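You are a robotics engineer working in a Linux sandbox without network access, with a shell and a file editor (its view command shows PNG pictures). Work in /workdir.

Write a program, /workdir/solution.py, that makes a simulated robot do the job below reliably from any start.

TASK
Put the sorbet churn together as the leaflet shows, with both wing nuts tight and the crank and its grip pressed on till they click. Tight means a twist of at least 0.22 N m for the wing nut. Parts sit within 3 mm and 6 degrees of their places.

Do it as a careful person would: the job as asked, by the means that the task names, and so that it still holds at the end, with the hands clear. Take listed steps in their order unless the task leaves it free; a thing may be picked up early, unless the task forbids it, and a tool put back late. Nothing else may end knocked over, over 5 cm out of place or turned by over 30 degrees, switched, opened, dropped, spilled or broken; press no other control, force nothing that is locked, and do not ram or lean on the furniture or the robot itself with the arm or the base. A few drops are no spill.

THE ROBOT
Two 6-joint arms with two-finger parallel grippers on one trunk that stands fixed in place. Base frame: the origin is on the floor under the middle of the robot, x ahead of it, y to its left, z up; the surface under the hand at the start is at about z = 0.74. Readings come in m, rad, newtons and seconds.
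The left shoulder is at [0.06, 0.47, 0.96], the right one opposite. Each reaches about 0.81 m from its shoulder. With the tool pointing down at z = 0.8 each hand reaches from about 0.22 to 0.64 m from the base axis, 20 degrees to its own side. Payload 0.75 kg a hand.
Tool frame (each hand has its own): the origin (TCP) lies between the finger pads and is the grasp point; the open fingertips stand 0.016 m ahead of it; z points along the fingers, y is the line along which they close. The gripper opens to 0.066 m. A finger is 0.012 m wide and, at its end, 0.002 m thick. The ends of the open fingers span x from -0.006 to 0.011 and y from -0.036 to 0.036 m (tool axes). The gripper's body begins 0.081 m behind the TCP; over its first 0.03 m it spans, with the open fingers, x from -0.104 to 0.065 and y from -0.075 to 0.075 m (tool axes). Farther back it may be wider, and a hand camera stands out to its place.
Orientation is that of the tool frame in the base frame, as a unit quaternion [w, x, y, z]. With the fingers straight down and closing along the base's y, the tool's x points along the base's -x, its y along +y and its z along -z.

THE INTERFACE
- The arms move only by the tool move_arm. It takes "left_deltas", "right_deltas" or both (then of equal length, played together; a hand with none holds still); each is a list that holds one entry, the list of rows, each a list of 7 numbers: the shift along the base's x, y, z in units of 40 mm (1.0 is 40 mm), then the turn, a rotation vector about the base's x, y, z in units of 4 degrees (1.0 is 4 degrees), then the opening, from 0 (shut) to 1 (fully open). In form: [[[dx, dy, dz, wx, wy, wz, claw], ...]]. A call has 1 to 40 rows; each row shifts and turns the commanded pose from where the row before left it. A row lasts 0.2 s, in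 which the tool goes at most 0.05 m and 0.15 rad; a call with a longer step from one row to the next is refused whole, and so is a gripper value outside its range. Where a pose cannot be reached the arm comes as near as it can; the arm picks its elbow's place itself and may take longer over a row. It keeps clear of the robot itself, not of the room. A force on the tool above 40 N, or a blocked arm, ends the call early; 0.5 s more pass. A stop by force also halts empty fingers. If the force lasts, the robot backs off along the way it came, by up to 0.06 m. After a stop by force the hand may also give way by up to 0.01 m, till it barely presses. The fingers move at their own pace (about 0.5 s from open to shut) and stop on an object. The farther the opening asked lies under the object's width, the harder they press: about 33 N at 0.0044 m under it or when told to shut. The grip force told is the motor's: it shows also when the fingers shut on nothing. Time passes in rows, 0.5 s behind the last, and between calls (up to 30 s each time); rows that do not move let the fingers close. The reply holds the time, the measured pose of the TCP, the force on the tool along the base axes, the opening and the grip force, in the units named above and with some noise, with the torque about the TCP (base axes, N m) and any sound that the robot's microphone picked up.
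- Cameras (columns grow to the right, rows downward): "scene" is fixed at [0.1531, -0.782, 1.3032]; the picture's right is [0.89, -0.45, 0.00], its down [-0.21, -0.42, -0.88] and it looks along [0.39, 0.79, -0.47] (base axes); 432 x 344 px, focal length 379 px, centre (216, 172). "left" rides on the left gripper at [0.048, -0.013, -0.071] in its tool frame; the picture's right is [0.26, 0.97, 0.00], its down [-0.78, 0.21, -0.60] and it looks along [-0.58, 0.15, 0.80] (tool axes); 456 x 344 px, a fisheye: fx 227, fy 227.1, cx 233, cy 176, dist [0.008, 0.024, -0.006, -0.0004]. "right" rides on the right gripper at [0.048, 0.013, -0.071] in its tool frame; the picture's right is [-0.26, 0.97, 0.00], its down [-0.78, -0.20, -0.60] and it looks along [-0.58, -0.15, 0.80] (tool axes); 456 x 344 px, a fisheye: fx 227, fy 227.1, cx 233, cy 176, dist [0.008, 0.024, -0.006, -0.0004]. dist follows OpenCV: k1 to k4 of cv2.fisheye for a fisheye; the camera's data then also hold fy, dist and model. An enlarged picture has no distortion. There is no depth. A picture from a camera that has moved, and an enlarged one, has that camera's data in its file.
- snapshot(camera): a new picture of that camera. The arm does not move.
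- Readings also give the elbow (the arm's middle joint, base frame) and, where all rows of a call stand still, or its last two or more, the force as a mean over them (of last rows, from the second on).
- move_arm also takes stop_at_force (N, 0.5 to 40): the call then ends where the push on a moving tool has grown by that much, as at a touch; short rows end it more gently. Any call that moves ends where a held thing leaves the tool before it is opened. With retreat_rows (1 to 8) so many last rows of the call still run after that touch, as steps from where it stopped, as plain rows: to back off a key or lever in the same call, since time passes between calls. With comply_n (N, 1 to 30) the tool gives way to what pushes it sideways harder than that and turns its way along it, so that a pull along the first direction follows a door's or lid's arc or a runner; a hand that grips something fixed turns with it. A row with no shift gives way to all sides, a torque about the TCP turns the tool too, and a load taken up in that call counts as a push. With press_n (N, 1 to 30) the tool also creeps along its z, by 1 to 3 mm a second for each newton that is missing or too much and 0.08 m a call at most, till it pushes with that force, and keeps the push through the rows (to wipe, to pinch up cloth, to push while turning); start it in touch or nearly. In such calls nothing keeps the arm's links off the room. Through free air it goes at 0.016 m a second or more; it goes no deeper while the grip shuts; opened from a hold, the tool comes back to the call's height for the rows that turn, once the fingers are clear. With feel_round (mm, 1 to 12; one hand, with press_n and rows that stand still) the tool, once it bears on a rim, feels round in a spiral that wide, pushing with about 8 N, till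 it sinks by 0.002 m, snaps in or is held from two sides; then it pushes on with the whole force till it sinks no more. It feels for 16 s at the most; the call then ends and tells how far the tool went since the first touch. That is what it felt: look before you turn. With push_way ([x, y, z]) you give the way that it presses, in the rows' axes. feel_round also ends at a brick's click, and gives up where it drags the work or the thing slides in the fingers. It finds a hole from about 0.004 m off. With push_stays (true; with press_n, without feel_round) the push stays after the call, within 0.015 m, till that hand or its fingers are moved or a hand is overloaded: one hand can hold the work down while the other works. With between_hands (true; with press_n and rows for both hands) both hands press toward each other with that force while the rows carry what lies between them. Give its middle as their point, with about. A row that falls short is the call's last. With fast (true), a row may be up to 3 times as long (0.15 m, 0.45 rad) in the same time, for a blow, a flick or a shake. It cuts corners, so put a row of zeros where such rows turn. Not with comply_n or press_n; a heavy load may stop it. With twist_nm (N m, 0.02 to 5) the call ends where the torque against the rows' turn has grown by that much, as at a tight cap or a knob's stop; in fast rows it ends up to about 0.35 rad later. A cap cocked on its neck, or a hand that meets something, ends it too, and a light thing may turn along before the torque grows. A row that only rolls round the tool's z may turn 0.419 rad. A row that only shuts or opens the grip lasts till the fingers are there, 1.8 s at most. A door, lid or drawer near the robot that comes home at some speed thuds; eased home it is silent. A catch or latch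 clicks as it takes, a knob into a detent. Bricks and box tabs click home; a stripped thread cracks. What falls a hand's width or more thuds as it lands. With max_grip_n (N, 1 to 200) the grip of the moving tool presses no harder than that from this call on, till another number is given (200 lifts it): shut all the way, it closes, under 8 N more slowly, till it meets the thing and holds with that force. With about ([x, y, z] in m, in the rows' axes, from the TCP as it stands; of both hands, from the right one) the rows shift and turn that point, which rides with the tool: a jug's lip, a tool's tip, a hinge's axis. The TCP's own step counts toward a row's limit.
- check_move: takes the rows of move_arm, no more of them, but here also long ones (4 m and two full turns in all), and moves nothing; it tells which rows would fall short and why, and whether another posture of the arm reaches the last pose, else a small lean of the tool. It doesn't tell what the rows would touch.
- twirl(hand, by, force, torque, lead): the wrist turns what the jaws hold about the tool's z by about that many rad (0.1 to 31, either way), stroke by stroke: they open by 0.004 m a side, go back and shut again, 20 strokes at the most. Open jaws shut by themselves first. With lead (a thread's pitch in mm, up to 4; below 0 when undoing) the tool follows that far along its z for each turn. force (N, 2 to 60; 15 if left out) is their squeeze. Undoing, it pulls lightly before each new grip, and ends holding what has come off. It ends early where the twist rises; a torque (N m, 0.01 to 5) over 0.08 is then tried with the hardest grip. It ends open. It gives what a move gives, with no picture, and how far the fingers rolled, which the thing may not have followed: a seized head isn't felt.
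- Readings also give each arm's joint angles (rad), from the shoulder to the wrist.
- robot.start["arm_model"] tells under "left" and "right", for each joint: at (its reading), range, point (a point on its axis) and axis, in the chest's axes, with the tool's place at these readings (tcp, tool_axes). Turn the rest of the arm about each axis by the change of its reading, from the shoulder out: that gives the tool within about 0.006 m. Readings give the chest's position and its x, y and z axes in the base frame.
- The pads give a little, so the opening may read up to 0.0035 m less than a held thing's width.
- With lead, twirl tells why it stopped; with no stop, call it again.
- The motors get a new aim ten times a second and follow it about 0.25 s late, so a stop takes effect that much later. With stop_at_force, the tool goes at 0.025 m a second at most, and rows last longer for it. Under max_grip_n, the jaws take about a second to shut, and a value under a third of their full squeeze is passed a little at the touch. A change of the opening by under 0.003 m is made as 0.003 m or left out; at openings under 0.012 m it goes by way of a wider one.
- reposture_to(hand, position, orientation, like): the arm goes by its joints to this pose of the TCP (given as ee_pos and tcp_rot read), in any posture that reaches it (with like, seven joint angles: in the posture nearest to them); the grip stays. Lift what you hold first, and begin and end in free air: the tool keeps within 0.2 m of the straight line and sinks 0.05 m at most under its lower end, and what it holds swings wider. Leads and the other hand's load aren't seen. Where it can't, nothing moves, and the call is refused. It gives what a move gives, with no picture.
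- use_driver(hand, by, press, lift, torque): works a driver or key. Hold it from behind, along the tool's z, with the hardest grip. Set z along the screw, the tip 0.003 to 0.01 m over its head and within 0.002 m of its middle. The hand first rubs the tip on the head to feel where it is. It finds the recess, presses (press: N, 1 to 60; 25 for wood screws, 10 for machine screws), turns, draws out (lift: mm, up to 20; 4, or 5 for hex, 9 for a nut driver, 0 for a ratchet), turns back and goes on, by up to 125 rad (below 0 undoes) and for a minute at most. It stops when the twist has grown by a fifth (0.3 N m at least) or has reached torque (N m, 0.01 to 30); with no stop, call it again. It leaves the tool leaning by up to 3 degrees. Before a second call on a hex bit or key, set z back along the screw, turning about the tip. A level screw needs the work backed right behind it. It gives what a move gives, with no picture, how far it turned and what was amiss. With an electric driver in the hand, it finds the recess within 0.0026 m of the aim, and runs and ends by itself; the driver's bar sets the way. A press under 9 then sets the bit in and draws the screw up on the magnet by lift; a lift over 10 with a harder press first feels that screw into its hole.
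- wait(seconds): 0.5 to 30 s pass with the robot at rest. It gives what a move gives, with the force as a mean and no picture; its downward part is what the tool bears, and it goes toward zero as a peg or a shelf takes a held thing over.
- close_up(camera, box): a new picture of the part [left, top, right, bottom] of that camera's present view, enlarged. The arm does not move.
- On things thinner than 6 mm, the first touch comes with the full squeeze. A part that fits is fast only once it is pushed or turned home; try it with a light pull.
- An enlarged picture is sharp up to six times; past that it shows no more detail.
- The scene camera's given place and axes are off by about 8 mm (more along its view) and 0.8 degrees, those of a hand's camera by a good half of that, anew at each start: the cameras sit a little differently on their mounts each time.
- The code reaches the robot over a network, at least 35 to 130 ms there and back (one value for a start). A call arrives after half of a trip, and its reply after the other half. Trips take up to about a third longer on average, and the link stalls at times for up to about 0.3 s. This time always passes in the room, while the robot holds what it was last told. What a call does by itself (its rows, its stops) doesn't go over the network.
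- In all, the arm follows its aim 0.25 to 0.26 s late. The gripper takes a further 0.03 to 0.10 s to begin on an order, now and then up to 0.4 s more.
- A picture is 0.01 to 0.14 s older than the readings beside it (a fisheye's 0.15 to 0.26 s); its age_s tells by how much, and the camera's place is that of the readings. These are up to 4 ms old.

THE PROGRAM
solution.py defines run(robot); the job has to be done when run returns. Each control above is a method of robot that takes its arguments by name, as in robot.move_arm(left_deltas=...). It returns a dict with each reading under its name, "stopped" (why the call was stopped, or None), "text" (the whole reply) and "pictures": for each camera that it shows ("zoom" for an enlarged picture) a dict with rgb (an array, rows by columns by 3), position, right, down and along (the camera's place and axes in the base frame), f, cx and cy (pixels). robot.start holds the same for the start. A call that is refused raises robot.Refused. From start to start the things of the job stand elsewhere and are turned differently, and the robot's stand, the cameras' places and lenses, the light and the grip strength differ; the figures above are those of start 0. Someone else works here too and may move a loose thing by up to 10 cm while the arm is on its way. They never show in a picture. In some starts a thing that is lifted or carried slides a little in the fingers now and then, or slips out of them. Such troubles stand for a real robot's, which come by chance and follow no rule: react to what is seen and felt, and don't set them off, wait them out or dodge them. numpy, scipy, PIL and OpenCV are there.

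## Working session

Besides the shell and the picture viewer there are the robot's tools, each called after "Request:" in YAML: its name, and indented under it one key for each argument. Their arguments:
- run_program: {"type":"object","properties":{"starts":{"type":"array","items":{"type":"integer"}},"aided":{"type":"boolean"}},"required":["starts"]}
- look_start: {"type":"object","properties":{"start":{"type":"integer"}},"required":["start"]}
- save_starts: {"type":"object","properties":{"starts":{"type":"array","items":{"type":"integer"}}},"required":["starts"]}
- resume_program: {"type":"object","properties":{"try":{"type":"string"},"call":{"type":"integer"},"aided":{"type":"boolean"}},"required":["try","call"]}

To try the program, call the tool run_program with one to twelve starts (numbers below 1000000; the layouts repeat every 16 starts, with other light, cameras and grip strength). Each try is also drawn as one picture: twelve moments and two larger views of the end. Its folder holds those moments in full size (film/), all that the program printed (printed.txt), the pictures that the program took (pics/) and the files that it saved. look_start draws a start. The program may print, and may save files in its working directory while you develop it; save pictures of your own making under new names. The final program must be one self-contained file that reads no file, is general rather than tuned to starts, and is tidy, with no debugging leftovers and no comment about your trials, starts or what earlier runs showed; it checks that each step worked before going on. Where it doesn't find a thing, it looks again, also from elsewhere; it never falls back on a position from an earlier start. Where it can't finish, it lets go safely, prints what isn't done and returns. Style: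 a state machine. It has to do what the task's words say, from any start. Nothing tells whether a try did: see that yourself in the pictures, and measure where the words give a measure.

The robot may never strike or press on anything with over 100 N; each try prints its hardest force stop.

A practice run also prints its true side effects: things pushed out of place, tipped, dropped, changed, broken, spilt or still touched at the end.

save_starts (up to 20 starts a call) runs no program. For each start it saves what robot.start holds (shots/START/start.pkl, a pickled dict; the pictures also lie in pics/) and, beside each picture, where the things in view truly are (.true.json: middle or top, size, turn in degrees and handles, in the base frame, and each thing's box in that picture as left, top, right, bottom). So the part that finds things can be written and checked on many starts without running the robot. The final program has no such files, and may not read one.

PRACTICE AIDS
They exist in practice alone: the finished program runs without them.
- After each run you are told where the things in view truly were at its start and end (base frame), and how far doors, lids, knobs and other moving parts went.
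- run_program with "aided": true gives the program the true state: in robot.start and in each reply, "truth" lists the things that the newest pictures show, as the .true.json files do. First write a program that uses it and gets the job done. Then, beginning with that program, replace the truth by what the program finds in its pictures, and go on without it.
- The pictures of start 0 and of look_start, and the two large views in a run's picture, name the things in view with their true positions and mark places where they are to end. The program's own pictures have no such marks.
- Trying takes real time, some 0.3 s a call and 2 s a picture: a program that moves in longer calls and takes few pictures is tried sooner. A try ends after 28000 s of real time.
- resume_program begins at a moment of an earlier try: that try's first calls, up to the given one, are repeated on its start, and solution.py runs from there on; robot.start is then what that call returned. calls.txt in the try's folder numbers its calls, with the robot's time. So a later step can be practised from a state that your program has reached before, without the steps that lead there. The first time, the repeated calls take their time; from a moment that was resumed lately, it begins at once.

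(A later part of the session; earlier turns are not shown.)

```bash
cd /workdir && cat src/h_churn.py
```

```text
# ---------------------------------------------------------------------------------------------------- assembly

Seat = collections.namedtuple('Seat', 'on z entry stations guide')
# For each part: what it sits on and how high (mm); the height over that seat at which it enters something and those
# by which it goes on down; and the loose part over which it slides.
SEATS = {'can': Seat('tub', 18, 130, (118, 98, 55, 25, 14, 8, 3), None),
         'pack': Seat('tub', 18, 130, (115, 96, 55, 20, 9, 3), None),
         'dasher': Seat('can', 4, 130, (112, 95, 55, 25, 14, 5), None),
         'lid': Seat('can', 120, 82, (75, 66, 56, 35, 14, 10, 4), 'dasher'),
         'bridge': Seat('tub', 172, 48, (40, 32, 29, 20, 10, 3), None),
         'bush': Seat('bridge', 2, 48, (41, 32, 23, 13, 4), 'dasher'),
         'nut': Seat('bridge', 12, 14, (16, 11), None), 'crank': Seat('dasher', 181, 17, (19, 11), 'dasher'),
         'grip': Seat('crank', 9, 27, (29, 21, 14), 'crank')}
CLEAR, WING_ROOM, TIGHT = 16 * MM, 52 * MM, .34
TOPS = {'crank': (16.5, 13), 'grip': (55, 2)}  # where fingertips press on a part, and how far apart (mm)
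LIGHT_PUSH = {'press_n': 3, 'push_way': [0, 0, -1]}
RELATIVE = (3, 3, 3, .4, .4, .8)


class Churn(Handler):
    """Fits the parts into the tub. The idle hand's camera watches from the side."""

    def __init__(self, robot):
        super().__init__(robot)
        self.posts = {}

    def base(self, name, tub):
        """The pose of the part of that name in the churn: as measured, or as it is to be in a tub at that pose."""
        if name == 'tub':
            return tub
        part, seat = self.named(name)[0], SEATS[name]
        return part.pose if part.fitted else raised(self.base(seat.on, tub), seat.z * MM)

    def seats(self, name, tub):
        """The free places for a part in the churn."""
        below = self.base(SEATS[name].on, tub)
        if name != 'crank':
            below = raised(flat(below), below[2, 3] - TABLE)
        axis = below @ shift(z=SEATS[name].z * MM)
        spins = turn('z', np.arange(0, 2 * np.pi / len(KINDS[name].alike) - .01, 15 * DEG))
        if name == 'pack':
            places = axis @ turn('z', np.arange(45, 360, 90) * DEG) @ shift(CAP)
        elif name == 'nut':
            places = np.concatenate([axis @ shift(k * STUD) @ spins for k in both(1)])
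        elif name == 'crank':
            places = axis @ turn('z', both(np.pi / 2))
        elif name == 'bridge':
            places = axis[None]
        else:
            places = axis @ shift(PIN * (name == 'grip')) @ spins
        taken = [part.pose for part in self.named(name) if part.fitted]
        return np.array([place for place in places if all(norm((place - other)[:2, 3]) > .04 for other in taken)])

    def like_seats(self, part):
        return (self.seats(part.name, self.tub.pose)[:, None] @ part.kind.alike).reshape(-1, 4, 4)

    def nearest_seat(self, part, pose):
        seats = self.like_seats(part)
        return seats[norm(offset(seats, pose[None]) * (1, 1, 1, .05, .05, .05)).argmin()]

    def lift(self, part):
        """How far a part is lifted straight up when it is taken."""
        inside = norm(part.pose[:2, 3] - self.tub.pose[:2, 3]) < .13 and part.pose[2, 3] > TABLE + .012
        return SEATS[part.name].entry * MM + CLEAR if inside else NECK + .02 if part.kind.swings else HOVER

    def plan(self, part, early=False):
        """The next move of a part; an early one only takes it out of the tub's way."""
        room = stop_room = goal_room = self.room(part)
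        tub = self.tub.pose
        if early:
            tub = self.tub_goal()
            ghost = move(tub @ inv(self.tub.pose), self.tub.skin)
            stop_room, goal_room = Room(room.heights, [ghost]), Room(self.ground, [ghost])
        return cheapest_move(part, self.lift(part), self.seats(part.name, tub), SEATS[part.name].entry * MM + CLEAR,
                             lambda: self.stops(part), (room, stop_room, goal_room), early)

    def watch(self, arm):
        """Takes the idle arm to where its camera sees the churn from the side."""
        tub, q = self.posts.get(arm.hand, (None, None))
        if tub is None or norm((tub - self.tub.pose)[:3, 3]) > .02:
            target, side = move(self.tub.pose, (0, 0, .18)), np.array([-.2, -SIDE[arm.hand], .7])
            tall = Room(self.room().heights, [move(self.tub.pose, lattice(both(130), both(130), (290, 300), 4))])
            q, stray = tall.vantages(arm, target, .42, side, .15, self.rng)
            q = q[(stray + .3 * norm(q[:, 3:] - (0, 1, 0))).argmin()]
            self.posts[arm.hand] = self.tub.pose, q
        if abs(arm.q - q).max() > .06:
            self.travel(arm, q)

    def hover(self, arm, tool):
        """Brings one hand to a pose over the churn, and the other to where it watches."""
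        other = self.other(arm)
        if SIDE[arm.hand] * (arm.tool - tool)[1, 3] > .08:
            self.park(other)
        else:
            self.watch(other)
        self.travel(arm, inverse(arm.hand, tool))
        self.watch(other)

    def views(self, points, part, pose):
        """Both cameras' pictures of the points, each tied to the churn by what it shows of it beside a part at pose."""
        built, whole = self.built(part)
        near = move(self.tub.pose, whole.points)
        away = norm(near - points.mean(0))
        near, pictures = near[away < away.min() + .06], []
        for arm in self.arms.values():
            picture, other = arm.look(np.r_[points, near]), self.other(arm)
            picture.fingers += fingers(other.tool, other.gap) + [(BODY, other.tool)]
            fit = Fit(whole, self.tub.pose, doubt(self.tub.pose, RELATIVE, frame(p=near.mean(0))), [picture],
                      self.others(part, *built) + [(part.shape, pose)])
            if fit.quality > LEAST_QUALITY['tub'] and abs(offset(self.tub.pose, fit.pose)[5]) < 1.5 * DEG:
                picture.anchor(self.tub.pose, fit)
                pictures.append(picture)
        if not pictures:
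            raise Lost(self.tub)
        return pictures

    def gauge_load(self, arm):
        """Measures the held part against the churn, and anew what it is to slide over."""
        load, tool = arm.load, arm.tool
        part, guess = load.part, tool @ load.pose
        pictures = self.views(move(guess, part.shape.points), part, guess)
        pose = self.measure(part, tool @ load.swung(SWINGS[:7]), (2, 2, 2, 2, 3, 3), pictures, tool)
        if pose is None:
            raise Trouble(f'the {part.name} does not sit in the fingers as it should')
        load.pose = inv(tool) @ pose
        for guide in self.named(SEATS[part.name].guide):
            fit = Fit(guide.shape, guide.pose, doubt(guide.pose, (.3, .3, .3, .3, .3, 1)), pictures, self.others(guide), 1.5 * MM)
            guide.put(fit.pose)

    def height(self, arm, goal):
        """How far the held part is over a pose."""
        return (arm.tool @ arm.load.pose - goal)[2, 3]

    def way_in(self, part, goal):
        """The poses by which a part goes down to its seat; the first is just over where it enters."""
        seat = SEATS[part.name]
        heights = np.array([seat.entry + 5, *seat.stations]) * MM
        poses = raised(goal, heights)
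        if part.name == 'lid':
            top = move(self.named('dasher')[0].pose, (0, 0, .198))
            poses[:, :2, 3] += np.outer(np.interp(heights, (.035, .075), (0, 1)), (top - goal[:3, 3])[:2])
        return poses

    def line_up(self, arm, goal):
        """Brings the held part, by sight, to just over where it enters. Returns its seat as last measured."""
        load = arm.load
        self.hover(arm, raised(self.way_in(load.part, goal)[0] @ inv(load.pose), CLEAR))
        if load.part.name == 'nut':
            for angle in np.array(both(2.9)) * (1 if arm.q[5] > 0 else -1):
                arm.spin(angle)
        for height in (5 * MM, 0, 0):
            before = load.pose
            self.gauge_load(arm)
            goal = self.nearest_seat(load.part, goal)
            pose = self.way_in(load.part, goal)[0]
            arm.settle(raised(pose @ inv(load.pose), height), load.pose[:3, 3], (1 if height else .4) * MM)
            if not height and norm(offset(before, load.pose) * (1, 1, 1, .05, .05, .05)) < 1.2 * MM:
                break
        return goal

    def sink(self, arm, pose, slack=3 * MM):
        """Lets the held part down to a pose; where it bears on a rim, it feels round for the hole."""
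        arm.line(pose @ inv(arm.load.pose))
        for _ in range(2):
            height = self.height(arm, pose)
            if height > slack and arm.force[2] < 12:
                arm.line(raised(pose @ inv(arm.load.pose), max(height - 5 * MM, 0)))
        if self.height(arm, pose) > slack:
            arm.press(10, feel_round=4)
            arm.ease()
        if self.height(arm, pose) > slack:
            raise Trouble(f'the {arm.load.part.name} does not go in')

    def best_seat(self, arm, holds):
        """The seat that the hand reaches best, and with which of the poses that the part may have in it; or None."""
        part = arm.load.part
        goals = self.like_seats(part)
        tools = (goals[:, None] @ inv(holds)).reshape(-1, 4, 4)
        costs = self.room().cost(arm.hand, tools, arm.load.width + OPENING, SEATS[part.name].entry * MM + CLEAR)
        k = costs.argmin()
        return (goals[k // len(holds)], holds[k % len(holds)]) if costs[k] < np.inf else None

    def choose_seat(self, arm):
        """The seat for the held part. A hanging part is left to swing anew till the hand can lean as it has to."""
        load = arm.load
        for extra in (12, 22, 4, None):
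            choice = self.best_seat(arm, load.pose[None])
            if choice:
                return choice[0]
            choice = load.part.kind.swings and extra and self.best_seat(arm, load.swung(range(-90, 91, 5)))
            if not choice:
                raise Trouble(f'the {load.part.name} cannot be brought to its place as it is held')
            tool = raised(choice[0] @ inv(choice[1]), SEATS[load.part.name].entry * MM + CLEAR)
            lean = turn('y', extra * DEG * np.sign(tool[2, 0]))
            self.hover(arm, tool @ shift(z=.012) @ lean @ shift(z=-.012))
            self.dangle(arm)
            self.feel(arm)

    def insert(self, arm, goal):
        goal = self.line_up(arm, goal)
        poses = self.way_in(arm.load.part, goal)
        for pose in poses[1:]:
            if self.height(arm, pose) > 0:
                self.sink(arm, pose)
        if arm.load.part.name in ('can', 'pack'):
            arm.settle(poses[-1] @ inv(arm.load.pose), arm.load.pose[:3, 3], .4 * MM, 8)
        elif arm.load.part.name not in ('nut', 'crank', 'grip'):
            arm.line(goal @ inv(arm.load.pose))

    # ---- fastening

    def start_nut(self, arm):
        """Presses the held nut on its thread, turns it in and lets go."""
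        arm.press(3)
        arm.roll(min(Q_HIGH[5] - arm.q[5], np.pi), .3, twist_nm=.15, **LIGHT_PUSH)
        arm.unload()
        arm.ease()
        arm.grip(WING_ROOM)

    def nut_grasp(self, arm, nut, way):
        """The tool's pose on a nut from which the wrist can roll farthest that way."""
        tools = raised(flat(nut.pose), nut.pose[2, 3] - TABLE) @ nut.kind.alike @ nut.kind.grasps[0]
        rolls = way * inverse(arm.hand, tools)[:, 5]
        return tools[np.where(rolls > Q_LOW[5], rolls, np.inf).argmin()]

    def sight_nut(self, arm, nut):
        self.sight(arm, nut, (1.5, 1.5, 2, .5, .5, 10), (0, 15, 30, 45, 60, -20, -40, 90))

    def stroke(self, arm, nut, angle, step, twist, **options):
        """Takes a nut on its stud anew, turns it and lets go. Tells whether the twist came to that much."""
        tool = self.nut_grasp(arm, nut, np.sign(angle))
        arm.spin(inverse(arm.hand, tool)[5] - arm.q[5])
        arm.settle(tool, close=1.3 * MM)
        arm.grip(0)
        before = arm.q[5]
        stopped = arm.roll(np.clip(before + angle, Q_LOW[5], Q_HIGH[5]) - before, step, twist_nm=twist, **options)['stopped']
        nut.put(nut.pose @ turn('z', before - arm.q[5]))
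        if options:
            arm.ease()
        arm.grip(WING_ROOM)
        if stopped:
            arm.rise(10 * MM)
        self.sight_nut(arm, nut)
        return 'torque' in (stopped or '')

    def screw(self, arm, nut):
        """Runs a nut down, stroke by stroke, and tightens it. One that binds on the way is turned back."""
        if norm(arm.tool[:3, 3] - nut.middle) > .025:
            arm.claw, tool = WING_ROOM / OPEN, self.nut_grasp(arm, nut, 1)
            self.hover(arm, raised(tool, HOVER))
            arm.reach(raised(tool, .015))
        self.sight_nut(arm, nut)
        top = nut.pose[2, 3]
        for count in range(24):
            idle = count > 2 and top - nut.pose[2, 3] < .8 * MM < self.miss(nut)[2] - 3 * MM
            if self.stroke(arm, nut, 6, .3, .12, **LIGHT_PUSH if idle else {}):
                if self.miss(nut)[2] > 4 * MM:
                    for _ in range(2):
                        self.stroke(arm, nut, -6, .3, .5)
                elif self.stroke(arm, nut, 1.2, .03, TIGHT):
                    return
        raise Trouble('the nut does not get tight')

    @staticmethod
    def click(arm):
        """Presses down, harder and harder, and tells whether that was heard to click. It stops if the fingers slide."""
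        heard, top = '', None
        for force in (7, 13, 18, 22, 26, 29):
            heard += arm.press(force)['text'].partition('heard:')[2].partition('\n')[0]
            top = top or arm.tool[2, 3]
            clicked = 'snap' in heard or 'click' in heard
            if clicked or top - arm.tool[2, 3] > 9 * MM:
                break
        arm.ease()
        return clicked

    def push_home(self, part):
        """Presses on the top of a part that is on its seat, with the fingertips; tells whether it clicks."""
        height, gap = TOPS[part.name]
        tools = np.array([part.pose @ turn('z', a) @ pinch for a in np.arange(4) * np.pi / 2
                          for pinch, _ in pinches((0, 0, height), 0, (0,), (0, 8), 17)])
        costs = np.array([self.room(part).cost(hand, tools, gap * MM, HOVER) for hand in HANDS])
        if costs.min() == np.inf:
            raise Trouble(f'no hand reaches the top of the {part.name}')
        arm, grasp = self.use(HANDS[costs.min(1).argmin()]), inv(part.pose) @ tools[costs.min(0).argmin()]
        self.travel(arm, inverse(arm.hand, raised(part.pose @ grasp, .04)))
        self.sight(arm, part)
        arm.grip(gap * MM)
        arm.reach(raised(part.pose @ grasp, .015))
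        arm.settle(raised(part.pose @ grasp, 3 * MM), close=.8 * MM)
        clicked = self.click(arm)
        arm.rise(HOVER)
        arm.grip(OPEN)
        return clicked

    def square_crank(self, arm):
        """Turns the held crank across the bridge, as far as the hand can, and the dasher with it."""
        crank, start = arm.tool @ arm.load.pose, arm.tool
        axis, ways = frame(p=crank[:3, 3]), []
        for side in both(np.pi / 2):
            angle = wrap(heading(self.tub.pose[:, 0]) + side - heading(crank[:, 0]))
            turns = axis @ turn('z', np.linspace(0, angle, int(abs(angle) / (8 * DEG)) + 2)) @ inv(axis)
            good = self.room(*self.named('dasher')).cost(arm.hand, turns @ start, arm.spread, HOVER) < np.inf
            good &= abs(np.diff(inverse(arm.hand, turns @ start), axis=0, prepend=[arm.q])).max(1) < .5
            pin = move(turns[-1] @ crank, (PIN, 0, 0))
            ways.append((10 * (not good[1:].all()) + norm(pin - SHOULDER['right']) + .02 * abs(angle), turns[1:]))
        cost, turns = min(ways, key=lambda way: way[0])
        if cost < 10:
            for tool in turns @ start:
                arm.line(tool)
            arm.settle(turns[-1] @ start, close=1.5 * MM, tries=2)
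            dasher = self.named('dasher')[0]
            dasher.put(dasher.pose @ turn('z', offset(start, arm.tool)[5]))

    # ---- checking and recovering

    def miss(self, part):
        """The step from the nearest seat to a part."""
        return offset(self.nearest_seat(part, part.pose), part.pose)

    def check(self, part, guesses):
        """Measures a part that has been let go in the churn."""
        pictures = self.views(move(part.pose, part.shape.points), part, part.pose)
        tilt = .3 if part.name == 'pack' else 1.5
        fit = max((Fit(part.shape, guess, doubt(guess, (2, 2, 2, tilt, tilt, 3)), pictures, self.others(part))
                   for guess in guesses), key=lambda fit: fit.quality)
        if fit.quality < LEAST_QUALITY[part.name]:
            raise Lost(part)
        part.put(fit.pose)

    def sits(self, part):
        """Whether a part is in its place. Only the can and the packs have room to stand beside it."""
        miss, free = self.miss(part), part.name in ('can', 'pack')
        return (norm(miss[:2]) < (2.3 if free else 4) * MM and abs(miss[2]) < 3 * MM and norm(miss[3:5]) < 4 * DEG
                and (part.name != 'pack' or abs(miss[5]) < 4.5 * DEG))

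    def is_started(self, part):
        """Whether a part that has to be fastened is on its stud, shaft or pin."""
        miss = self.miss(part)
        return norm(miss[:2]) < 4 * MM and miss[2] < (SEATS[part.name].entry - 4) * MM and norm(miss[3:5]) < 12 * DEG

    def back_out(self, arm):
        """Lifts a hand, and what it holds, clear of what is round it."""
        if arm.load:
            arm.load.part.put(arm.tool @ arm.load.pose)
            lowest = arm.load.part.skin[:, 2].min()
            top = self.room().grown[2][Room.cell(arm.load.part.skin)].max()
            if lowest < top:
                arm.rise(top - lowest + 5 * MM)
            return
        if arm.claw == 0:
            arm.grip(arm.spread)
        if self.room().over(move(arm.tool, hand_points(arm.gap)), 2).min() < .02:
            arm.rise(HOVER)

    def find_in_churn(self, part):
        """Looks for a part in its nearest seat and over it; tells whether it is there."""
        seat, last = self.nearest_seat(part, part.pose), part.pose
        heights = np.array([0, *(h for h in SEATS[part.name].stations if h < 45)]) * MM
        spins = turn('z', np.arange(0, np.pi, 20 * DEG) if part.name in ('nut', 'dasher') else [0])
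        part.put(seat)
        self.watch(self.arms['left'])
        self.aim(self.arms['right'], part.middle, .25, np.array([-.3, -.4, 1]))
        try:
            self.check(part, (raised(seat, heights)[:, None] @ spins).reshape(-1, 4, 4))
        except Lost:
            part.put(last)
        return part.pose is not last

    def find_again(self, part):
        """Looks for a part that is not where it was: in its seat if it may have fallen there, else round about."""
        if part is self.tub:
            return self.find_tub(self.use('left' if self.arms['right'].load else 'right'))
        if norm((part.pose - self.nearest_seat(part, part.pose))[:2, 3]) > .04 or not self.find_in_churn(part):
            near = part.middle * (1, 1, 0) + UP * TABLE
            part.put(None)
            self.search(near)
```

```bash
cd /workdir && cat dev/cfg.py dev/e2.py dev/lg.sh dev/m.py dev/ed.py && cat dev/hook.py && cat dev/off.py && ls runs | tail -15
```

```text
def stop(job): return sum(job.mishaps.values())>7
def after(job,robot):
    b=job.churn
    if any(a.load for a in b.arms.values()) or not _os.getcwd().endswith('start2'): return
    a=b.use('right');nut=[n for n in b.named('nut') if n.fitted][0]
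    a.claw=WING_ROOM/OPEN;t=b.nut_grasp(a,nut,1);b.travel(a,inverse('right',raised(t,.04)));a.reach(raised(t,.015));b.sight_nut(a,nut)
    a.settle(b.nut_grasp(a,nut,1));a.grip(0)
    for k in range(24):
        a.roll(.06 if k<12 else .1)
        if k%2: a.look();L([t for t in truths('nut')],truths('tub'))
    a.grip(WING_ROOM);b.sight_nut(a,nut);L(truths('nut'))
exec(open('/workdir/dev/hook.py').read())
def run(robot):
    robot,job=begin(robot)
    job=job or Job(robot)
    cfg=dict(globals());exec(open('/workdir/dev/cfg.py').read(),cfg)
    b=job.churn
    try:
        cfg.get('prep',lambda job:0)(job)
        while job.state:
            m=job.move
            checkpoint(job,job.state+(f' {m.part.name} {m.hand} cost{m.cost:.1f} lean{slant(-(m.part.pose@m.grasp)[:3,2])/DEG:.0f}/{slant(-(m.pose@m.grasp)[:3,2])/DEG:.0f} {m.part.pose[:2,3]/MM}->{m.pose[:2,3]/MM}' if job.state=='pick' else ''))
            if cfg['stop'](job): break
            job.step()
    except Exception as e:
        import traceback;L(traceback.format_exc());print('CRASH',job.state,repr(e),[(f.name,f.lineno) for f in traceback.extract_tb(e.__traceback__)][-3:])
    if 'after' in cfg:
        try: cfg['after'](job,robot)
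        except Exception as e:
            import traceback;L(traceback.format_exc());print('CRASH after',repr(e))
    if b.bare is not None: showmap(b)
# lg.sh run from-pattern [to]  : log without calls (with 'to': with calls)
f=$(ls -d /workdir/runs/$1* | head -1)/log.txt
if [ -z "$3" ]; then sed -n "/$2/,\$p" $f | grep -v '^#\|== choose\|== draw_tub\|^ *miss'; else sed -n "/$2/,/$3/p" $f; fi | sed 's/ want.*//; s/ sd\[[^]]*\]//; s/  */ /g; s/\[ /[/g; s/ \]/]/g; s/ cpu[0-9]*//; s/ move / /; s/-0\. /0 /g; s/\. / /g; s/\.\]/]/g; s/, / /g' | awk '/^ miss/{printf "%s",$0;next}{printf "\n%s",$0}END{print ""}' | cut -c1-${W:-190}
import cv2,numpy as np,glob,sys
ims=[];run=sys.argv[1]
for n in map(int,sys.argv[2:]):
    im=cv2.imread(glob.glob(f'/workdir/runs/{run}*/fits/{n:03d}_*.jpg')[0])
    for k in range(0,im.shape[1],456): ims.append(cv2.putText(im[:,k:k+456].copy(),str(n),(3,14),0,.5,(0,255,255)))
cols=min(len(ims),3 if len(ims) in(5,6,9) else 4);ims+=[ims[0]*0]*(-len(ims)%cols)
cv2.imwrite('/workdir/v/a.png',np.vstack([np.hstack(ims[i:i+cols]) for i in range(0,len(ims),cols)]))
def sub(f,a,b,n=1):
    f=f if '/' in f else [x for x in __import__('glob').glob('/workdir/src/*.py') if x.split('/')[-1][0]==f][0]
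    s=open(f).read(); assert a in s,(f,a); open(f,'w').write(s.replace(a,b,n))
def between(f,a,b,new):
    f=[x for x in __import__('glob').glob('/workdir/src/*.py') if x.split('/')[-1][0]==f][0]
    s=open(f).read(); i=s.index(a); j=s.index(b,i+1) if b else len(s); open(f,'w').write(s[:i]+new+s[j:])
# ---- development harness
import pickle as _pk, os as _os, sys as _sys, time as _time
np.set_printoptions(precision=1, suppress=True, linewidth=200)
class Tap:
    def __init__(s, rb):
        s.rb=rb; s.n=0; s.start=rb.start; s.Refused=rb.Refused; s.truth=rb.start.get('truth'); s.log=open('log.txt','a',buffering=1); s.r=rb.start
    def __getattr__(s, name):
        def call(**kw):
            s.n+=1
            r=getattr(s.rb,name)(**kw)
            if r.get('truth'): s.truth=r['truth']
            if 'clock' in r and 'left_ee_pos' in r:
                s.r=r
                extra=[l for l in r['text'].split('\n') if l and not l.startswith(('left_','right_','chest','clock','left joint','right joint'))]
                h=kw.get('hand') or ('left' if 'left_deltas' in kw else 'right')
                o={k:v for k,v in kw.items() if 'deltas' not in k}
                if name!='wait' or extra:
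                    rows=np.array(kw.get(h+'_deltas',[[[0]*7]])[0])
                    L(f"#{s.n} t{r['clock']:.0f} {name[:4]} {h[0]} {o or ''} n{len(rows)} d{rows[:,:3].sum(0)*40} p{np.array(r[h+'_ee_pos'])*1e3} F{r[h+'_wrist_force']} T{r[h+'_wrist_torque'][2]} q{r[h+'_joint angles'][-1]:.2f} gap{r[h+'_finger_gap']*1e3:.1f} {[e[:260] for e in extra] or ''}")
            return r
        return call
def L(*a): print(*a,file=_tap.log)
def fmt(v): return np.r_[v[:3]/MM,v[3:]/DEG]
_fit0=Fit.__init__;_nfit=[0]
def _fit(s,shape,guess,cov,pictures,others=(),*a,**k):
    _fit0(s,shape,guess,cov,pictures,others,*a,**k)
    name=[n for n,v in SHAPES.items() if v is shape];name=name[0] if name else 'whole';_nfit[0]+=1
    L(f"  fit{_nfit[0]} #{_tap.n} {name} q{s.quality:.2f} n{s.count} d{fmt(offset(guess,s.pose))} sd{fmt(np.sqrt(np.diag(s.covariance)))} at{s.pose[:3,3]/MM} y{heading(s.pose[:,0])/DEG:.1f}")
    ims=[]
    for p in pictures[:2]:
        im=p.rgb.copy()
        for u in p.outline(shape,s.pose,others)[1]: cv2.circle(im,(int(u[0]*16),int(u[1]*16)),10,(255,0,255),-1,cv2.LINE_AA,4)
        ims.append(cv2.copyMakeBorder(im,0,max(0,456-im.shape[0]),0,0,0)[:456])
    if ims: cv2.imwrite(f'fits/{_nfit[0]:03d}_{name}.jpg',np.hstack(ims)[...,::-1])
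    if DUMP and name not in('tub','whole'):
        _pk.dump((name,guess,cov,s.pose,[(p.rgb,p.f,p.lens,p.centre,p.pose,[m for _,m in p.fingers],p.slack) for p in pictures],[([n for n,v in SHAPES.items() if v is a][0],b) for a,b in others],a,k),open(f'fits/{_nfit[0]:03d}.pkl','wb'))
Fit.__init__=_fit;DUMP=1
class _P(_pk.Pickler):
    def persistent_id(s,o):
        if o is _tap: return 'robot'
        if isinstance(o,Kind): return 'K'+o.name
        if isinstance(o,Shape): return 'S'+([n for n,v in SHAPES.items() if v is o]+['finger'])[0]
        if isinstance(o,type) and o.__module__==__name__: return 'C'+o.__name__
class _U(_pk.Unpickler):
    def persistent_load(s,k): return _tap if k=='robot' else KINDS[k[1:]] if k[0]=='K' else SHAPES.get(k[1:],FINGER) if k[0]=='S' else globals()[k[1:]]
def checkpoint(job,tag):
    _P(open(f'ck/{_tap.n}.pkl','wb'),2).dump(job);L(f'== {tag} #{_tap.n} cpu{_time.process_time():.0f}')
def begin(robot):
    global _tap
    for d in('fits','ck'): _os.makedirs(d,exist_ok=True)
    _tap=Tap(robot)
    if robot.start['clock']>0:
        t,n=open('/workdir/resume.txt').read().split();_tap.n=int(n)
        return _tap,_U(open(f'/workdir/runs/{t}/ck/{n}.pkl','rb')).load()
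    return _tap,None
TN={'churn tub':'tub','churn can':'can','cold pack':'pack','dasher':'dasher','can lid':'lid','churn bridge':'bridge','brass bush':'bush','wing nut':'nut','crank':'crank','crank grip':'grip'}
def truths(name=None): return [(TN[t['name']],t['centre'],t['yaw'],t['tilt']) for t in _tap.truth or [] if t['name'] in TN and name in(None,TN[t['name']])]
def showmap(b,name='map.png'):
    r=b.room();im=np.dstack([np.clip((r.heights-TABLE)*900,0,255)]*3).astype(np.uint8);im[b.bare&(r.heights<TABLE+.001)]=(0,90,0)
    cv2.imwrite(name,im[60:290,60:420][::-1,::-1])

_line0=Arm.line
def _line(s,pose,*a,**k):
    q0=s.q;l0=s.lead.copy();r=_line0(s,pose,*a,**k)
    L(f"     miss{fmt(s.miss(pose))} want{(inverse(s.hand,pose)-q0)[:3]/DEG} got{(s.q-q0)[:3]/DEG} lead{l0[:3]/DEG}>{s.lead[:3]/DEG}");return r
Arm.line=_line
_l0=Lost.__init__
Lost.__init__=lambda s,p,*a: Trouble.__init__(s,p) if isinstance(p,str) else _l0(s,p,*a)

_chk=Churn.check
def _check(s,part,g):
    _chk(s,part,g);t=sorted(truths(part.name),key=lambda t:norm(t[1]-part.middle))[:1]
    L(f"  CHECK {part.name} miss{fmt(s.miss(part))} mid{part.middle/MM} tub{s.tub.pose[:2,3]/MM} y{heading(s.tub.pose[:,0])/DEG:.1f} truth{t}{truths('tub')}")
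Churn.check=_check
_st=Job.step
def _step(s):
    t,st=s.trouble,s.state;_st(s)
    if s.trouble is not t:
        L('  TROUBLE',st,s.trouble)
        if not isinstance(s.trouble,Trouble):
            import traceback;L(''.join(traceback.format_exception(s.trouble)))
Job.step=_step
# offline: load checkpoints
import pickle,sys,os
exec(open('/workdir/dev/prog.py').read())
np.set_printoptions(precision=1, suppress=True, linewidth=200)
def fmt(v): return np.r_[v[:3]/MM,v[3:]/DEG]
class _U(pickle.Unpickler):
    def persistent_load(s,k): return None if k=='robot' else KINDS[k[1:]] if k[0]=='K' else SHAPES.get(k[1:],FINGER) if k[0]=='S' else globals()[k[1:]]
def ck(t,n): return _U(open(f'/workdir/runs/{t}/ck/{n}.pkl','rb')).load()
def top(chart):
    tot=0;w=1e-3
    for p,uv,we in chart.views(0): tot=tot+remap(p.rgb,uv)*we[...,None];w=w+we
    return (tot/w[...,None]).astype(np.uint8)
def dump(t,n):
    name,guess,cov,pose,ps,others,a,k=pickle.load(open(f'/workdir/runs/{t}/fits/{n:03d}.pkl','rb'))
    pics=[]
    for rgb,f,lens,centre,P,fing,*rest in ps:
        p=Picture(dict(rgb=rgb,f=f,dist=lens,cx=centre[0]+.5,cy=centre[1]+.5),1);p.pose=P
        p.fingers=[(BODY if i==4 else FINGER,m) for i,m in enumerate(fing)]
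        if rest: p.slack=rest[0]
        pics.append(p)
    return name,guess,cov,pose,pics,[(SHAPES[n],m) for n,m in others]
def draw(pic,items,scale=1,others=()):
    im=cv2.resize(pic.rgb,None,fx=scale,fy=scale,interpolation=cv2.INTER_CUBIC)
    for i,(s,M) in enumerate(items):
        for u in (pic.outline(s,M,[a for j,a in enumerate(items) if j!=i]+list(others),3000)[1]+.5)*scale-.5: cv2.circle(im,(int(u[0]*16),int(u[1]*16)),10,(255,0,255),-1,cv2.LINE_AA,4)
    return im
def sheet(ims,cols=3,f='/workdir/v/a.png'):
    h,w=max(i.shape[0] for i in ims),max(i.shape[1] for i in ims)
    ims=[cv2.copyMakeBorder(i,0,h-i.shape[0],0,w-i.shape[1],0) for i in ims];ims+=[ims[0]*0]*(-len(ims)%cols)
    cv2.imwrite(f,np.vstack([np.hstack(ims[i:i+cols]) for i in range(0,len(ims),cols)])[...,::-1])
_l0=Lost.__init__
Lost.__init__=lambda s,p,*a: Trouble.__init__(s,p) if isinstance(p,str) else _l0(s,p,*a)
038_start2
039_start1
039_start2
039_start4
039_start6
040_start0
040_start1
040_start10
040_start13
040_start2
040_start3
040_start4
040_start5
040_start6
040_start7
```

```bash
cd /workdir && for s in 0 1 2 3 4 5 6 7 10 13; do echo "--- $s"; grep -E "TROUBLE|CHECK" runs/040_start$s/log.txt | cut -c1-150 | head -40; done
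```

```text
--- 0
  CHECK can miss[-0.1  0.7 -0.5 -0.  -0.  -0. ] mid[417.9 -95.4 821.8] tub[418.  -96.2] y136.5 truth[('can', [0.418, -0.093, 0.822], 44.0, 0)][('tub',
  CHECK pack miss[-1.7  2.9 -0.1 -0.1  0.2 -0.6] mid[ 418.2 -156.5  832.3] tub[418.  -96.2] y136.5 truth[('pack', [0.419, -0.153, 0.832], 2.0, 0)][('t
  TROUBLE check the pack is beside its place
  CHECK pack miss[-2.1  1.7 -0.1  0.1 -0.   0.6] mid[ 417.4 -157.8  832.2] tub[418.  -96.2] y136.5 truth[('pack', [0.418, -0.155, 0.832], 3.0, 0)][('t
  TROUBLE check the pack is beside its place
  CHECK pack miss[-0.5  2.2 -0.2  0.1  0.   1. ] mid[ 419.  -157.4  832.1] tub[418.  -96.2] y136.5 truth[('pack', [0.42, -0.154, 0.832], 3.0, 0)][('tu
  CHECK pack miss[ 1.3 -0.3 -1.  -0.5 -0.5 -0. ] mid[355.3 -97.5 831.4] tub[418.  -96.2] y136.5 truth[('pack', [0.356, -0.095, 0.832], -88.0, 0)][('tu
  CHECK pack miss[-0.3  0.5 -0.3  0.1  0.  -0.8] mid[415.9 -32.5 832. ] tub[418.  -96.2] y136.5 truth[('pack', [0.416, -0.031, 0.832], -178.0, 0)][('t
  CHECK pack miss[-1.4  2.5 -0.2 -0.2 -0.4  1.3] mid[479.4 -91.9 832.1] tub[418.  -96.2] y136.5 truth[('pack', [0.479, -0.09, 0.832], 92.0, 0)][('tub'
  TROUBLE check the pack is beside its place
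  CHECK pack miss[-0.1  0.9 -0.3 -0.1 -0.2  0.5] mid[480.9 -93.6 832. ] tub[418.  -96.2] y136.5 truth[('pack', [0.48, -0.091, 0.832], 92.0, 0)][('tub'
  CHECK dasher miss[-0.2  0.8  0.4  0.3  0.3 -0.5] mid[418.1 -95.2 860.9] tub[418.  -96.2] y136.5 truth[('dasher', [0.419, -0.093, 0.861], -134.0, 0)]
  CHECK lid miss[-0.5  0.4  0.1  0.2 -0.   0. ] mid[417.4 -95.1 892.9] tub[418.  -96.2] y136.5 truth[('lid', [0.418, -0.092, 0.893], 66.0, 0)][('tub',
  CHECK bridge miss[-0.  -1.5 -0.1 -0.3  0.6  0.3] mid[418.  -97.6 920.9] tub[418.  -96.2] y136.5 truth[('bridge', [0.419, -0.095, 0.921], 137.0, 0)][
  TROUBLE insert the bush cannot be brought to its place as it is held
  CHECK bush miss[ 0.7  1.5 -0.1  0.  -0.3  0. ] mid[418.5 -96.2 925.1] tub[418.  -96.2] y136.5 truth[('bush', [0.42, -0.093, 0.925], -23.0, 0)][('tub
  TROUBLE screw the nut is not where it was
  TROUBLE insert the nut does not go in
  TROUBLE insert the tub is not where it was
  TROUBLE insert something is in the way of the right hand
--- 1
  CHECK can miss[-0.7  0.6 -0.5 -0.1 -0.3  0. ] mid[422.6 -89.  822.3] tub[423.6 -89.8] y-40.7 truth[('can', [0.432, -0.089, 0.822], -60.0, 0)][('tub'
  CHECK pack miss[ 1.9 -0.9 -0.6 -0.2 -0.1  0.3] mid[362.2 -95.1 832.3] tub[423.6 -89.8] y-40.7 truth[('pack', [0.372, -0.095, 0.832], -86.0, 0)][('tu
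  CHECK pack miss[-0.2  1.6 -0.1  0.   0.  -0.3] mid[ 428.1 -151.3  832.8] tub[423.6 -89.8] y-40.7 truth[('pack', [0.438, -0.151, 0.832], 5.0, 0)][('t
  CHECK pack miss[ 1.3 -0.2 -0.5  0.2 -0.1 -0. ] mid[487.9 -85.5 832.4] tub[423.6 -89.8] y-40.7 truth[('pack', [0.496, -0.085, 0.832], 95.0, 0)][('tub
  CHECK pack miss[ 3.  -0.2 -0.3  0.1 -0.4  1.7] mid[421.5 -27.  832.6] tub[423.6 -89.8] y-40.7 truth[('pack', [0.43, -0.028, 0.832], -174.0, 0)][('tu
  TROUBLE check the pack is beside its place
  CHECK pack miss[-0.4 -0.3 -0.4 -0.2 -0.1 -1.1] mid[418.3 -26.7 832.5] tub[423.6 -89.8] y-40.7 truth[('pack', [0.427, -0.028, 0.832], -176.0, 0)][('t
  CHECK dasher miss[ 0.3  0.4  0.6  0.5 -0.3 -0.7] mid[422.6 -89.6 861.7] tub[423.6 -89.8] y-40.7 truth[('dasher', [0.432, -0.09, 0.861], -146.0, 0)][
  CHECK lid miss[-0.1 -0.8  0.2  0.  -0.2 -0. ] mid[422.7 -90.  893.5] tub[423.6 -89.8] y-40.7 truth[('lid', [0.432, -0.09, 0.893], 96.0, 0)][('tub', 
  CHECK bridge miss[-0.8 -1.1 -0.  -0.2 -0.2  0.2] mid[422.8 -90.8 921.5] tub[423.6 -89.8] y-40.7 truth[('bridge', [0.433, -0.091, 0.921], 139.0, 0)][
  TROUBLE pick the bush is not where it was
  CHECK bush miss[ 0.3  0.9 -0.1  0.5 -0.4  0. ] mid[423.1 -90.1 925.7] tub[423.6 -89.8] y-40.7 truth[('bush', [0.433, -0.09, 0.925], 3.0, 0)][('tub',
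  TROUBLE check the tub is not where it was
  CHECK nut miss[-1.2  1.6 -3.1  0.2  0.7 -7.3] mid[ 508.4 -156.4  931.8] tub[417.3 -90.5] y-36.1 truth[('nut', [0.515, -0.163, 0.935], 90.0, 0)][('tu
  TROUBLE check the nut is beside its place
  TROUBLE insert the tub is not where it was
  TROUBLE check the crank is not where it was
  TROUBLE check the grip is not where it was
  TROUBLE choose no hand can move the grip
--- 2
  TROUBLE pick the can has slipped out of the fingers
  TROUBLE recover the can is not where it was
  TROUBLE pick the can has slipped out of the fingers
  TROUBLE recover the can is not where it was
  CHECK can miss[ 0.7 -0.1 -0.4 -0.3 -0.2 -0.1] mid[380.6 -76.7 822. ] tub[380.1 -76.9] y142.6 truth[('can', [0.383, -0.075, 0.822], -129.0, 0)][('tub
  CHECK pack miss[-0.1  1.8  0.3 -0.3  0.1  0.2] mid[ 388.4 -137.4  832.8] tub[380.1 -76.9] y142.6 truth[('pack', [0.391, -0.136, 0.832], 8.0, 0)][('t
  CHECK pack miss[ 0.7 -2.3 -0.4 -0.1 -0.1  2.1] mid[317.9 -87.3 832.1] tub[380.1 -76.9] y142.6 truth[('pack', [0.322, -0.086, 0.832], -81.0, 0)][('tu
  TROUBLE check the pack is beside its place
  CHECK pack miss[ 1.8 -1.2 -0.4 -0.2 -0.1  0.1] mid[319.1 -86.3 832.1] tub[380.1 -76.9] y142.6 truth[('pack', [0.323, -0.085, 0.832], -83.0, 0)][('tu
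  CHECK pack miss[ 1.2 -1.2 -0.3  0.1  0.2  0.2] mid[444.3 -69.9 832.2] tub[380.1 -76.9] y142.6 truth[('pack', [0.446, -0.069, 0.832], 98.0, 0)][('tub
  CHECK pack miss[-0.5 -0.8 -0.7 -0.2 -0.3 -0.6] mid[370.8 -14.8 831.9] tub[380.1 -76.9] y142.6 truth[('pack', [0.373, -0.015, 0.832], -173.0, 0)][('t
  CHECK dasher miss[ 0.8  0.7  0.3  0.  -0.3 -0.5] mid[381.1 -76.4 861.1] tub[380.1 -76.9] y142.6 truth[('dasher', [0.384, -0.076, 0.861], -157.0, 0)]
  CHECK lid miss[ 0.5  0.2 -0.1 -0.2 -0.3 -0. ] mid[381.2 -76.8 892.9] tub[380.1 -76.9] y142.6 truth[('lid', [0.384, -0.076, 0.893], -133.0, 0)][('tub
  CHECK bridge miss[-0.1 -0.  -0.5 -0.9  0.2 -0.3] mid[380.  -76.9 920.7] tub[380.1 -76.9] y142.6 truth[('bridge', [0.383, -0.076, 0.921], 143.0, 0)][
  CHECK bush miss[ 0.6  0.2  0.2 -0.2 -0.1 -0.4] mid[380.6 -76.8 925.1] tub[380.1 -76.9] y142.6 truth[('bush', [0.384, -0.076, 0.925], -71.0, 0)][('tu
  TROUBLE pick a move was refused: row 8 steps farther than a row can; nothing moved
  TROUBLE check the tub is not where it was
  TROUBLE screw the nut is not where it was
  TROUBLE recover a move was refused: row 10 steps farther than a row can; nothing moved
  TROUBLE choose the nut is not to be found
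--- 3
  TROUBLE survey the right arm could not be calibrated
  TROUBLE survey the left arm could not be calibrated
  TROUBLE survey the right arm could not be calibrated
  TROUBLE survey the right arm could not be calibrated
  TROUBLE survey the right arm could not be calibrated
  TROUBLE survey the right arm could not be calibrated
  TROUBLE survey the right arm could not be calibrated
  TROUBLE survey the right arm could not be calibrated
--- 4
  CHECK can miss[-0.1 -0.3 -0.5  0.2 -0.1 -0.1] mid[370.6 -84.7 820.9] tub[370.9 -84.1] y142.4 truth[('can', [0.379, -0.081, 0.822], -176.0, 0)][('tub
  CHECK pack miss[ 1.  -1.1 -0.8 -0.3 -0.3 -0.1] mid[308.8 -93.  830.7] tub[370.9 -84.1] y142.4 truth[('pack', [0.318, -0.089, 0.832], -82.0, 0)][('tu
  CHECK pack miss[ 3.7  2.5 -0.6 -0.  -0.1  1.3] mid[ 382.5 -144.4  830.9] tub[370.9 -84.1] y142.4 truth[('pack', [0.391, -0.14, 0.832], 9.0, 0)][('tu
  TROUBLE check the pack is beside its place
  CHECK pack miss[-2.8 -1.2 -0.6  0.2 -0.1  0.2] mid[ 376.  -148.3  830.9] tub[370.9 -84.1] y142.4 truth[('pack', [0.385, -0.144, 0.832], 8.0, 0)][('t
  TROUBLE check the pack is beside its place
  TROUBLE insert the pack cannot be brought to its place as it is held
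  CHECK pack miss[ 0.9  0.9 -0.6 -0.2  0.  -0.5] mid[ 379.9 -145.7  830.9] tub[370.9 -84.1] y142.4 truth[('pack', [0.389, -0.141, 0.832], 7.0, 0)][('t
  CHECK pack miss[-0.2  1.  -0.9 -0.4 -0.3  0.4] mid[362.2 -19.7 830.6] tub[370.9 -84.1] y142.4 truth[('pack', [0.37, -0.016, 0.832], -172.0, 0)][('tu
  CHECK pack miss[ 0.5  0.8 -0.5  0.1  0.   0.5] mid[434.2 -75.3 830.9] tub[370.9 -84.1] y142.4 truth[('pack', [0.442, -0.071, 0.832], 98.0, 0)][('tub
  CHECK dasher miss[-0.2  1.7  0.1 -2.5 -0.4 -0.5] mid[369.9 -78.4 859.6] tub[370.9 -84.1] y142.4 truth[('dasher', [0.378, -0.075, 0.861], -172.0, 3)]
  CHECK lid miss[-0.  -0.   0.1  0.4 -0.   0. ] mid[370.7 -84.6 892. ] tub[370.9 -84.1] y142.4 truth[('lid', [0.379, -0.081, 0.893], -112.0, 0)][('tub
  CHECK bridge miss[-1.3  0.  -0.7 -0.4  0.1 -0.2] mid[369.6 -84.  919.5] tub[370.9 -84.1] y142.4 truth[('bridge', [0.378, -0.08, 0.921], 143.0, 0)][(
  CHECK bush miss[-0.5 -0.1  0.2  0.2  0.2  0. ] mid[369.2 -84.2 924. ] tub[370.9 -84.1] y142.4 truth[('bush', [0.378, -0.08, 0.925], -67.0, 0)][('tub
  CHECK nut miss[ 0.9 -0.6 -0.5  0.1  0.  -7.4] mid[282.  -16.1 933.2] tub[370.9 -84.1] y142.4 truth[('nut', [0.288, -0.014, 0.935], 46.0, 0)][('tub',
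  TROUBLE choose no hand can move the nut
  TROUBLE choose no hand can move the nut
  TROUBLE choose no hand can move the nut
  TROUBLE choose no hand can move the nut
  TROUBLE choose no hand can move the nut
--- 5
  CHECK can miss[-0.1  0.9 -0.4 -0.1 -0.1 -0.1] mid[429.4 -97.9 821.6] tub[429.6 -99. ] y132.6 truth[('can', [0.428, -0.095, 0.822], 120.0, 0)][('tub'
  CHECK pack miss[ 0.2  2.5 -0.2 -0.4 -0.  -0.6] mid[ 427.2 -159.2  831.9] tub[429.6 -99. ] y132.6 truth[('pack', [0.426, -0.155, 0.832], -2.0, 0)][('
  TROUBLE check the pack is beside its place
  TROUBLE insert something is in the way of the right hand
  TROUBLE insert something is in the way of the right hand
  TROUBLE insert something is in the way of the right hand
  TROUBLE insert something is in the way of the right hand
  TROUBLE insert something is in the way of the right hand
  TROUBLE insert something is in the way of the right hand
  TROUBLE insert something is in the way of the right hand
--- 6
  TROUBLE pick a move was refused: row 6 steps farther than a row can; nothing moved
  CHECK can miss[ 0.7  0.3 -0.5  0.2 -0.1 -0. ] mid[376.7 -90.8 821.1] tub[376.2 -90.9] y137.2 truth[('can', [0.379, -0.093, 0.822], -26.0, 0)][('tub'
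  CHECK pack miss[-0.3 -0.1 -0.3 -0.2  0.1 -0. ] mid[ 378.4 -154.   831.4] tub[376.2 -90.9] y137.2 truth[('pack', [0.381, -0.155, 0.832], 2.0, 0)][('t
  CHECK pack miss[ 1.7  0.7  0.1 -0.1  0.2  0.4] mid[314.9 -92.3 831.7] tub[376.2 -90.9] y137.2 truth[('pack', [0.319, -0.094, 0.832], -88.0, 0)][('tu
  CHECK pack miss[ 2.8 -0.1  0.1 -0.1 -0.2 -1.7] mid[376.2 -27.6 831.8] tub[376.2 -90.9] y137.2 truth[('pack', [0.379, -0.031, 0.832], -179.0, 0)][('t
  TROUBLE check the pack is beside its place
  CHECK pack miss[ 1.7  0.2  0.1 -0.  -0.2 -1.2] mid[375.2 -27.3 831.8] tub[376.2 -90.9] y137.2 truth[('pack', [0.377, -0.03, 0.832], -179.0, 0)][('tu
  CHECK pack miss[ 0.7 -0.3 -0.4 -0.1 -0.1 -0.7] mid[439.9 -88.6 831.3] tub[376.2 -90.9] y137.2 truth[('pack', [0.441, -0.091, 0.832], 92.0, 0)][('tub
  CHECK dasher miss[-0.3  0.7  0.2  0.5  0.3  0.4] mid[377.  -90.7 860. ] tub[376.2 -90.9] y137.2 truth[('dasher', [0.38, -0.093, 0.861], -132.0, 0)][
  CHECK lid miss[ 0.3 -0.3  0.3  0.4 -0.1  0. ] mid[377.1 -91.  892.4] tub[376.2 -90.9] y137.2 truth[('lid', [0.38, -0.093, 0.893], 6.0, 0)][('tub', [
  CHECK bridge miss[-0.6  0.4 -0.3 -0.   0.1  0.3] mid[375.5 -90.5 920.1] tub[376.2 -90.9] y137.2 truth[('bridge', [0.378, -0.092, 0.921], 138.0, 0)][
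  CHECK bush miss[ 1.  -0.8  0.   0.2  0.3  0. ] mid[376.5 -91.3 924.3] tub[376.2 -90.9] y137.2 truth[('bush', [0.379, -0.093, 0.925], -96.0, 0)][('tu
  TROUBLE check the tub is not where it was
  CHECK nut miss[ 0.4 -0.6 -0.4  0.3 -1.3  1.7] mid[296.7 -16.  933.8] tub[376.2 -94.4] y134.6 truth[('nut', [0.297, -0.017, 0.935], 47.0, 0)][('tub',
  CHECK crank miss[-0.9 -0.5  2.  -0.6 -1.  -1.6] mid[ 350.8 -119.5  961.4] tub[376.2 -94.4] y134.6 truth[('crank', [0.352, -0.121, 0.962], -46.0, 0)]
  CHECK grip miss[-0.2 -0.1 -1.2  0.6 -0.4 -2.6] mid[ 323.2 -145.6  979.7] tub[376.2 -94.4] y134.6 truth[('grip', [0.323, -0.146, 0.981], -63.0, 1)][(
--- 7
  CHECK can miss[-0.4 -0.3 -0.4  0.2  0.1  0.1] mid[373.7 -86.  821.4] tub[374.  -85.4] y142.1 truth[('can', [0.367, -0.078, 0.822], -17.0, 0)][('tub'
  CHECK pack miss[ 1.8 -0.6 -0.7 -0.3 -0.4 -0.5] mid[312.6 -93.5 831.2] tub[374.  -85.4] y142.1 truth[('pack', [0.306, -0.086, 0.832], -82.0, 0)][('tu
  CHECK pack miss[-0.4  0.5 -0.6 -0.3  0.1  0. ] mid[ 381.6 -147.3  831.2] tub[374.  -85.4] y142.1 truth[('pack', [0.375, -0.138, 0.832], 9.0, 0)][('t
  CHECK pack miss[ 1.2 -0.6 -0.4 -0.  -0.1 -0.1] mid[437.9 -78.1 831.4] tub[374.  -85.4] y142.1 truth[('pack', [0.43, -0.069, 0.832], 98.0, 0)][('tub'
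  CHECK pack miss[ 0.5  0.5 -0.1 -0.1 -0.3 -0.3] mid[366.3 -22.  831.8] tub[374.  -85.4] y142.1 truth[('pack', [0.358, -0.015, 0.832], -173.0, 0)][('t
  CHECK dasher miss[ 1.4  1.   0.2  0.5 -0.2 -0.5] mid[374.7 -85.7 860.3] tub[374.  -85.4] y142.1 truth[('dasher', [0.368, -0.078, 0.861], -172.0, 0)]
  CHECK lid miss[ 0.3 -0.1  0.2  0.3 -0.1 -0. ] mid[373.8 -85.9 892.5] tub[374.  -85.4] y142.1 truth[('lid', [0.367, -0.078, 0.893], -69.0, 0)][('tub'
  CHECK bridge miss[ 0.1 -0.4 -0.4 -0.1  0.2  0.6] mid[374.2 -85.8 920.1] tub[374.  -85.4] y142.1 truth[('bridge', [0.368, -0.078, 0.921], 143.0, 0)][
  CHECK bush miss[-0.2  0.2 -0.3  0.2 -0.1 -0. ] mid[374.  -85.6 924. ] tub[374.  -85.4] y142.1 truth[('bush', [0.367, -0.076, 0.925], 10.0, 0)][('tub
  TROUBLE check the tub is not where it was
  TROUBLE check the tub is not where it was
  CHECK crank miss[-0.3  1.3  1.2 -0.8  0.3  0.4] mid[382.2 -63.3 960.8] tub[363.5 -92.9] y147.0 truth[('crank', [0.375, -0.055, 0.962], 148.0, 1)][('
  CHECK grip miss[ 0.   1.6 -0.4  1.1 -0.3  0.5] mid[402.4 -30.5 979.9] tub[363.5 -92.9] y147.0 truth[('grip', [0.394, -0.022, 0.981], -91.0, 1)][('tu
--- 10
  CHECK can miss[ 0.1  0.7 -0.5  0.  -0.5 -0.1] mid[384.5 -89.2 820.9] tub[385.1 -89.9] y138.1 truth[('can', [0.386, -0.089, 0.822], 31.0, 0)][('tub',
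  CHECK pack miss[-1.4  1.8 -1.1 -0.3 -0.4 -4.6] mid[320.  -91.4 830.3] tub[385.1 -89.9] y138.1 truth[('pack', [0.323, -0.091, 0.832], -91.0, 0)][('tu
  TROUBLE check the pack is beside its place
  CHECK pack miss[-0.6 -0.  -1.2 -0.3 -0.4 -0.2] mid[320.7 -92.9 830.2] tub[385.1 -89.9] y138.1 truth[('pack', [0.323, -0.093, 0.832], -87.0, 0)][('tu
  CHECK pack miss[-1.8  0.5 -0.2  0.1 -0.3  0.1] mid[ 386.3 -152.7  831.2] tub[385.1 -89.9] y138.1 truth[('pack', [0.388, -0.152, 0.832], 4.0, 0)][('t
  TROUBLE insert a move was refused: row 21 steps farther than a row can; nothing moved
  CHECK pack miss[ 0.2  1.1 -0.  -0.  -0.2 -0. ] mid[448.3 -85.3 831.4] tub[385.1 -89.9] y138.1 truth[('pack', [0.449, -0.085, 0.832], 93.0, 0)][('tub
  CHECK pack miss[ 2.5  1.5 -0.1 -0.2 -0.4 -1.4] mid[383.5 -25.  831.3] tub[385.1 -89.9] y138.1 truth[('pack', [0.385, -0.026, 0.832], -178.0, 0)][('t
  TROUBLE check the pack is beside its place
  CHECK pack miss[ 1.6  1.  -0.2 -0.1 -0.5 -1.4] mid[382.5 -25.6 831.2] tub[385.1 -89.9] y138.1 truth[('pack', [0.384, -0.026, 0.832], -178.0, 0)][('t
  TROUBLE insert the dasher does not go in
  TROUBLE insert the dasher does not go in
  TROUBLE check the dasher is not where it was
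  TROUBLE recover the dasher is not to be found
  TROUBLE choose the dasher is not to be found
--- 13
  CHECK can miss[ 0.5  0.3 -0.5  0.1 -0.1  0. ] mid[372.3 -67.3 820.7] tub[372.  -67.4] y131.4 truth[('can', [0.373, -0.068, 0.822], 58.0, 0)][('tub',
  CHECK pack miss[ 0.2  0.4 -0.3 -0.3 -0.1  0.3] mid[ 368.  -129.8  830.9] tub[372.  -67.4] y131.4 truth[('pack', [0.369, -0.129, 0.832], -3.0, 0)][('
  CHECK pack miss[ 0.3  1.1 -0.3 -0.3 -0.  -0.6] mid[309.1 -62.  831. ] tub[372.  -67.4] y131.4 truth[('pack', [0.311, -0.062, 0.832], -94.0, 0)][('tu
  CHECK pack miss[-1.1  1.2 -0.1  0.4 -0.1 -0.5] mid[374.7  -3.6 831.1] tub[372.  -67.4] y131.4 truth[('pack', [0.375, -0.005, 0.832], 176.0, 0)][('tu
  TROUBLE insert a move was refused: row 19 steps farther than a row can; nothing moved
  CHECK pack miss[ 1.4  3.3 -1.  -0.6 -0.   1.5] mid[436.6 -67.4 830.3] tub[372.  -67.4] y131.4 truth[('pack', [0.436, -0.067, 0.832], 89.0, 0)][('tub
  TROUBLE check the pack is beside its place
  TROUBLE insert the pack cannot be brought to its place as it is held
  TROUBLE insert the pack cannot be brought to its place as it is held
  TROUBLE insert the pack cannot be brought to its place as it is held
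  CHECK pack miss[-0.3  1.5 -0.4 -0.2 -0.1  0.1] mid[434.7 -69.6 830.9] tub[372.  -67.4] y131.4 truth[('pack', [0.434, -0.07, 0.832], 87.0, 0)][('tub'
  CHECK dasher miss[ 0.6  1.2  0.6  0.7 -0.5 -1.5] mid[372.2 -67.1 860. ] tub[372.  -67.4] y131.4 truth[('dasher', [0.372, -0.068, 0.861], -154.0, 0)]
  CHECK lid miss[-0.4  0.3 -0.1  0.1 -0.3  0. ] mid[372.  -66.9 891.7] tub[372.  -67.4] y131.4 truth[('lid', [0.373, -0.067, 0.893], 69.0, 0)][('tub',
  CHECK bridge miss[-1.1  0.4 -0.6 -0.2  0.2  0.4] mid[370.9 -67.  919.4] tub[372.  -67.4] y131.4 truth[('bridge', [0.372, -0.068, 0.921], 132.0, 0)][
  CHECK bush miss[ 0.8  0.   0.1  0.1 -0.1  0. ] mid[371.7 -67.  923.7] tub[372.  -67.4] y131.4 truth[('bush', [0.373, -0.067, 0.925], -107.0, 0)][('t
  TROUBLE insert a move was refused: row 1 steps farther than a row can; nothing moved
  TROUBLE check the tub is not where it was
  TROUBLE check the tub is not where it was
```

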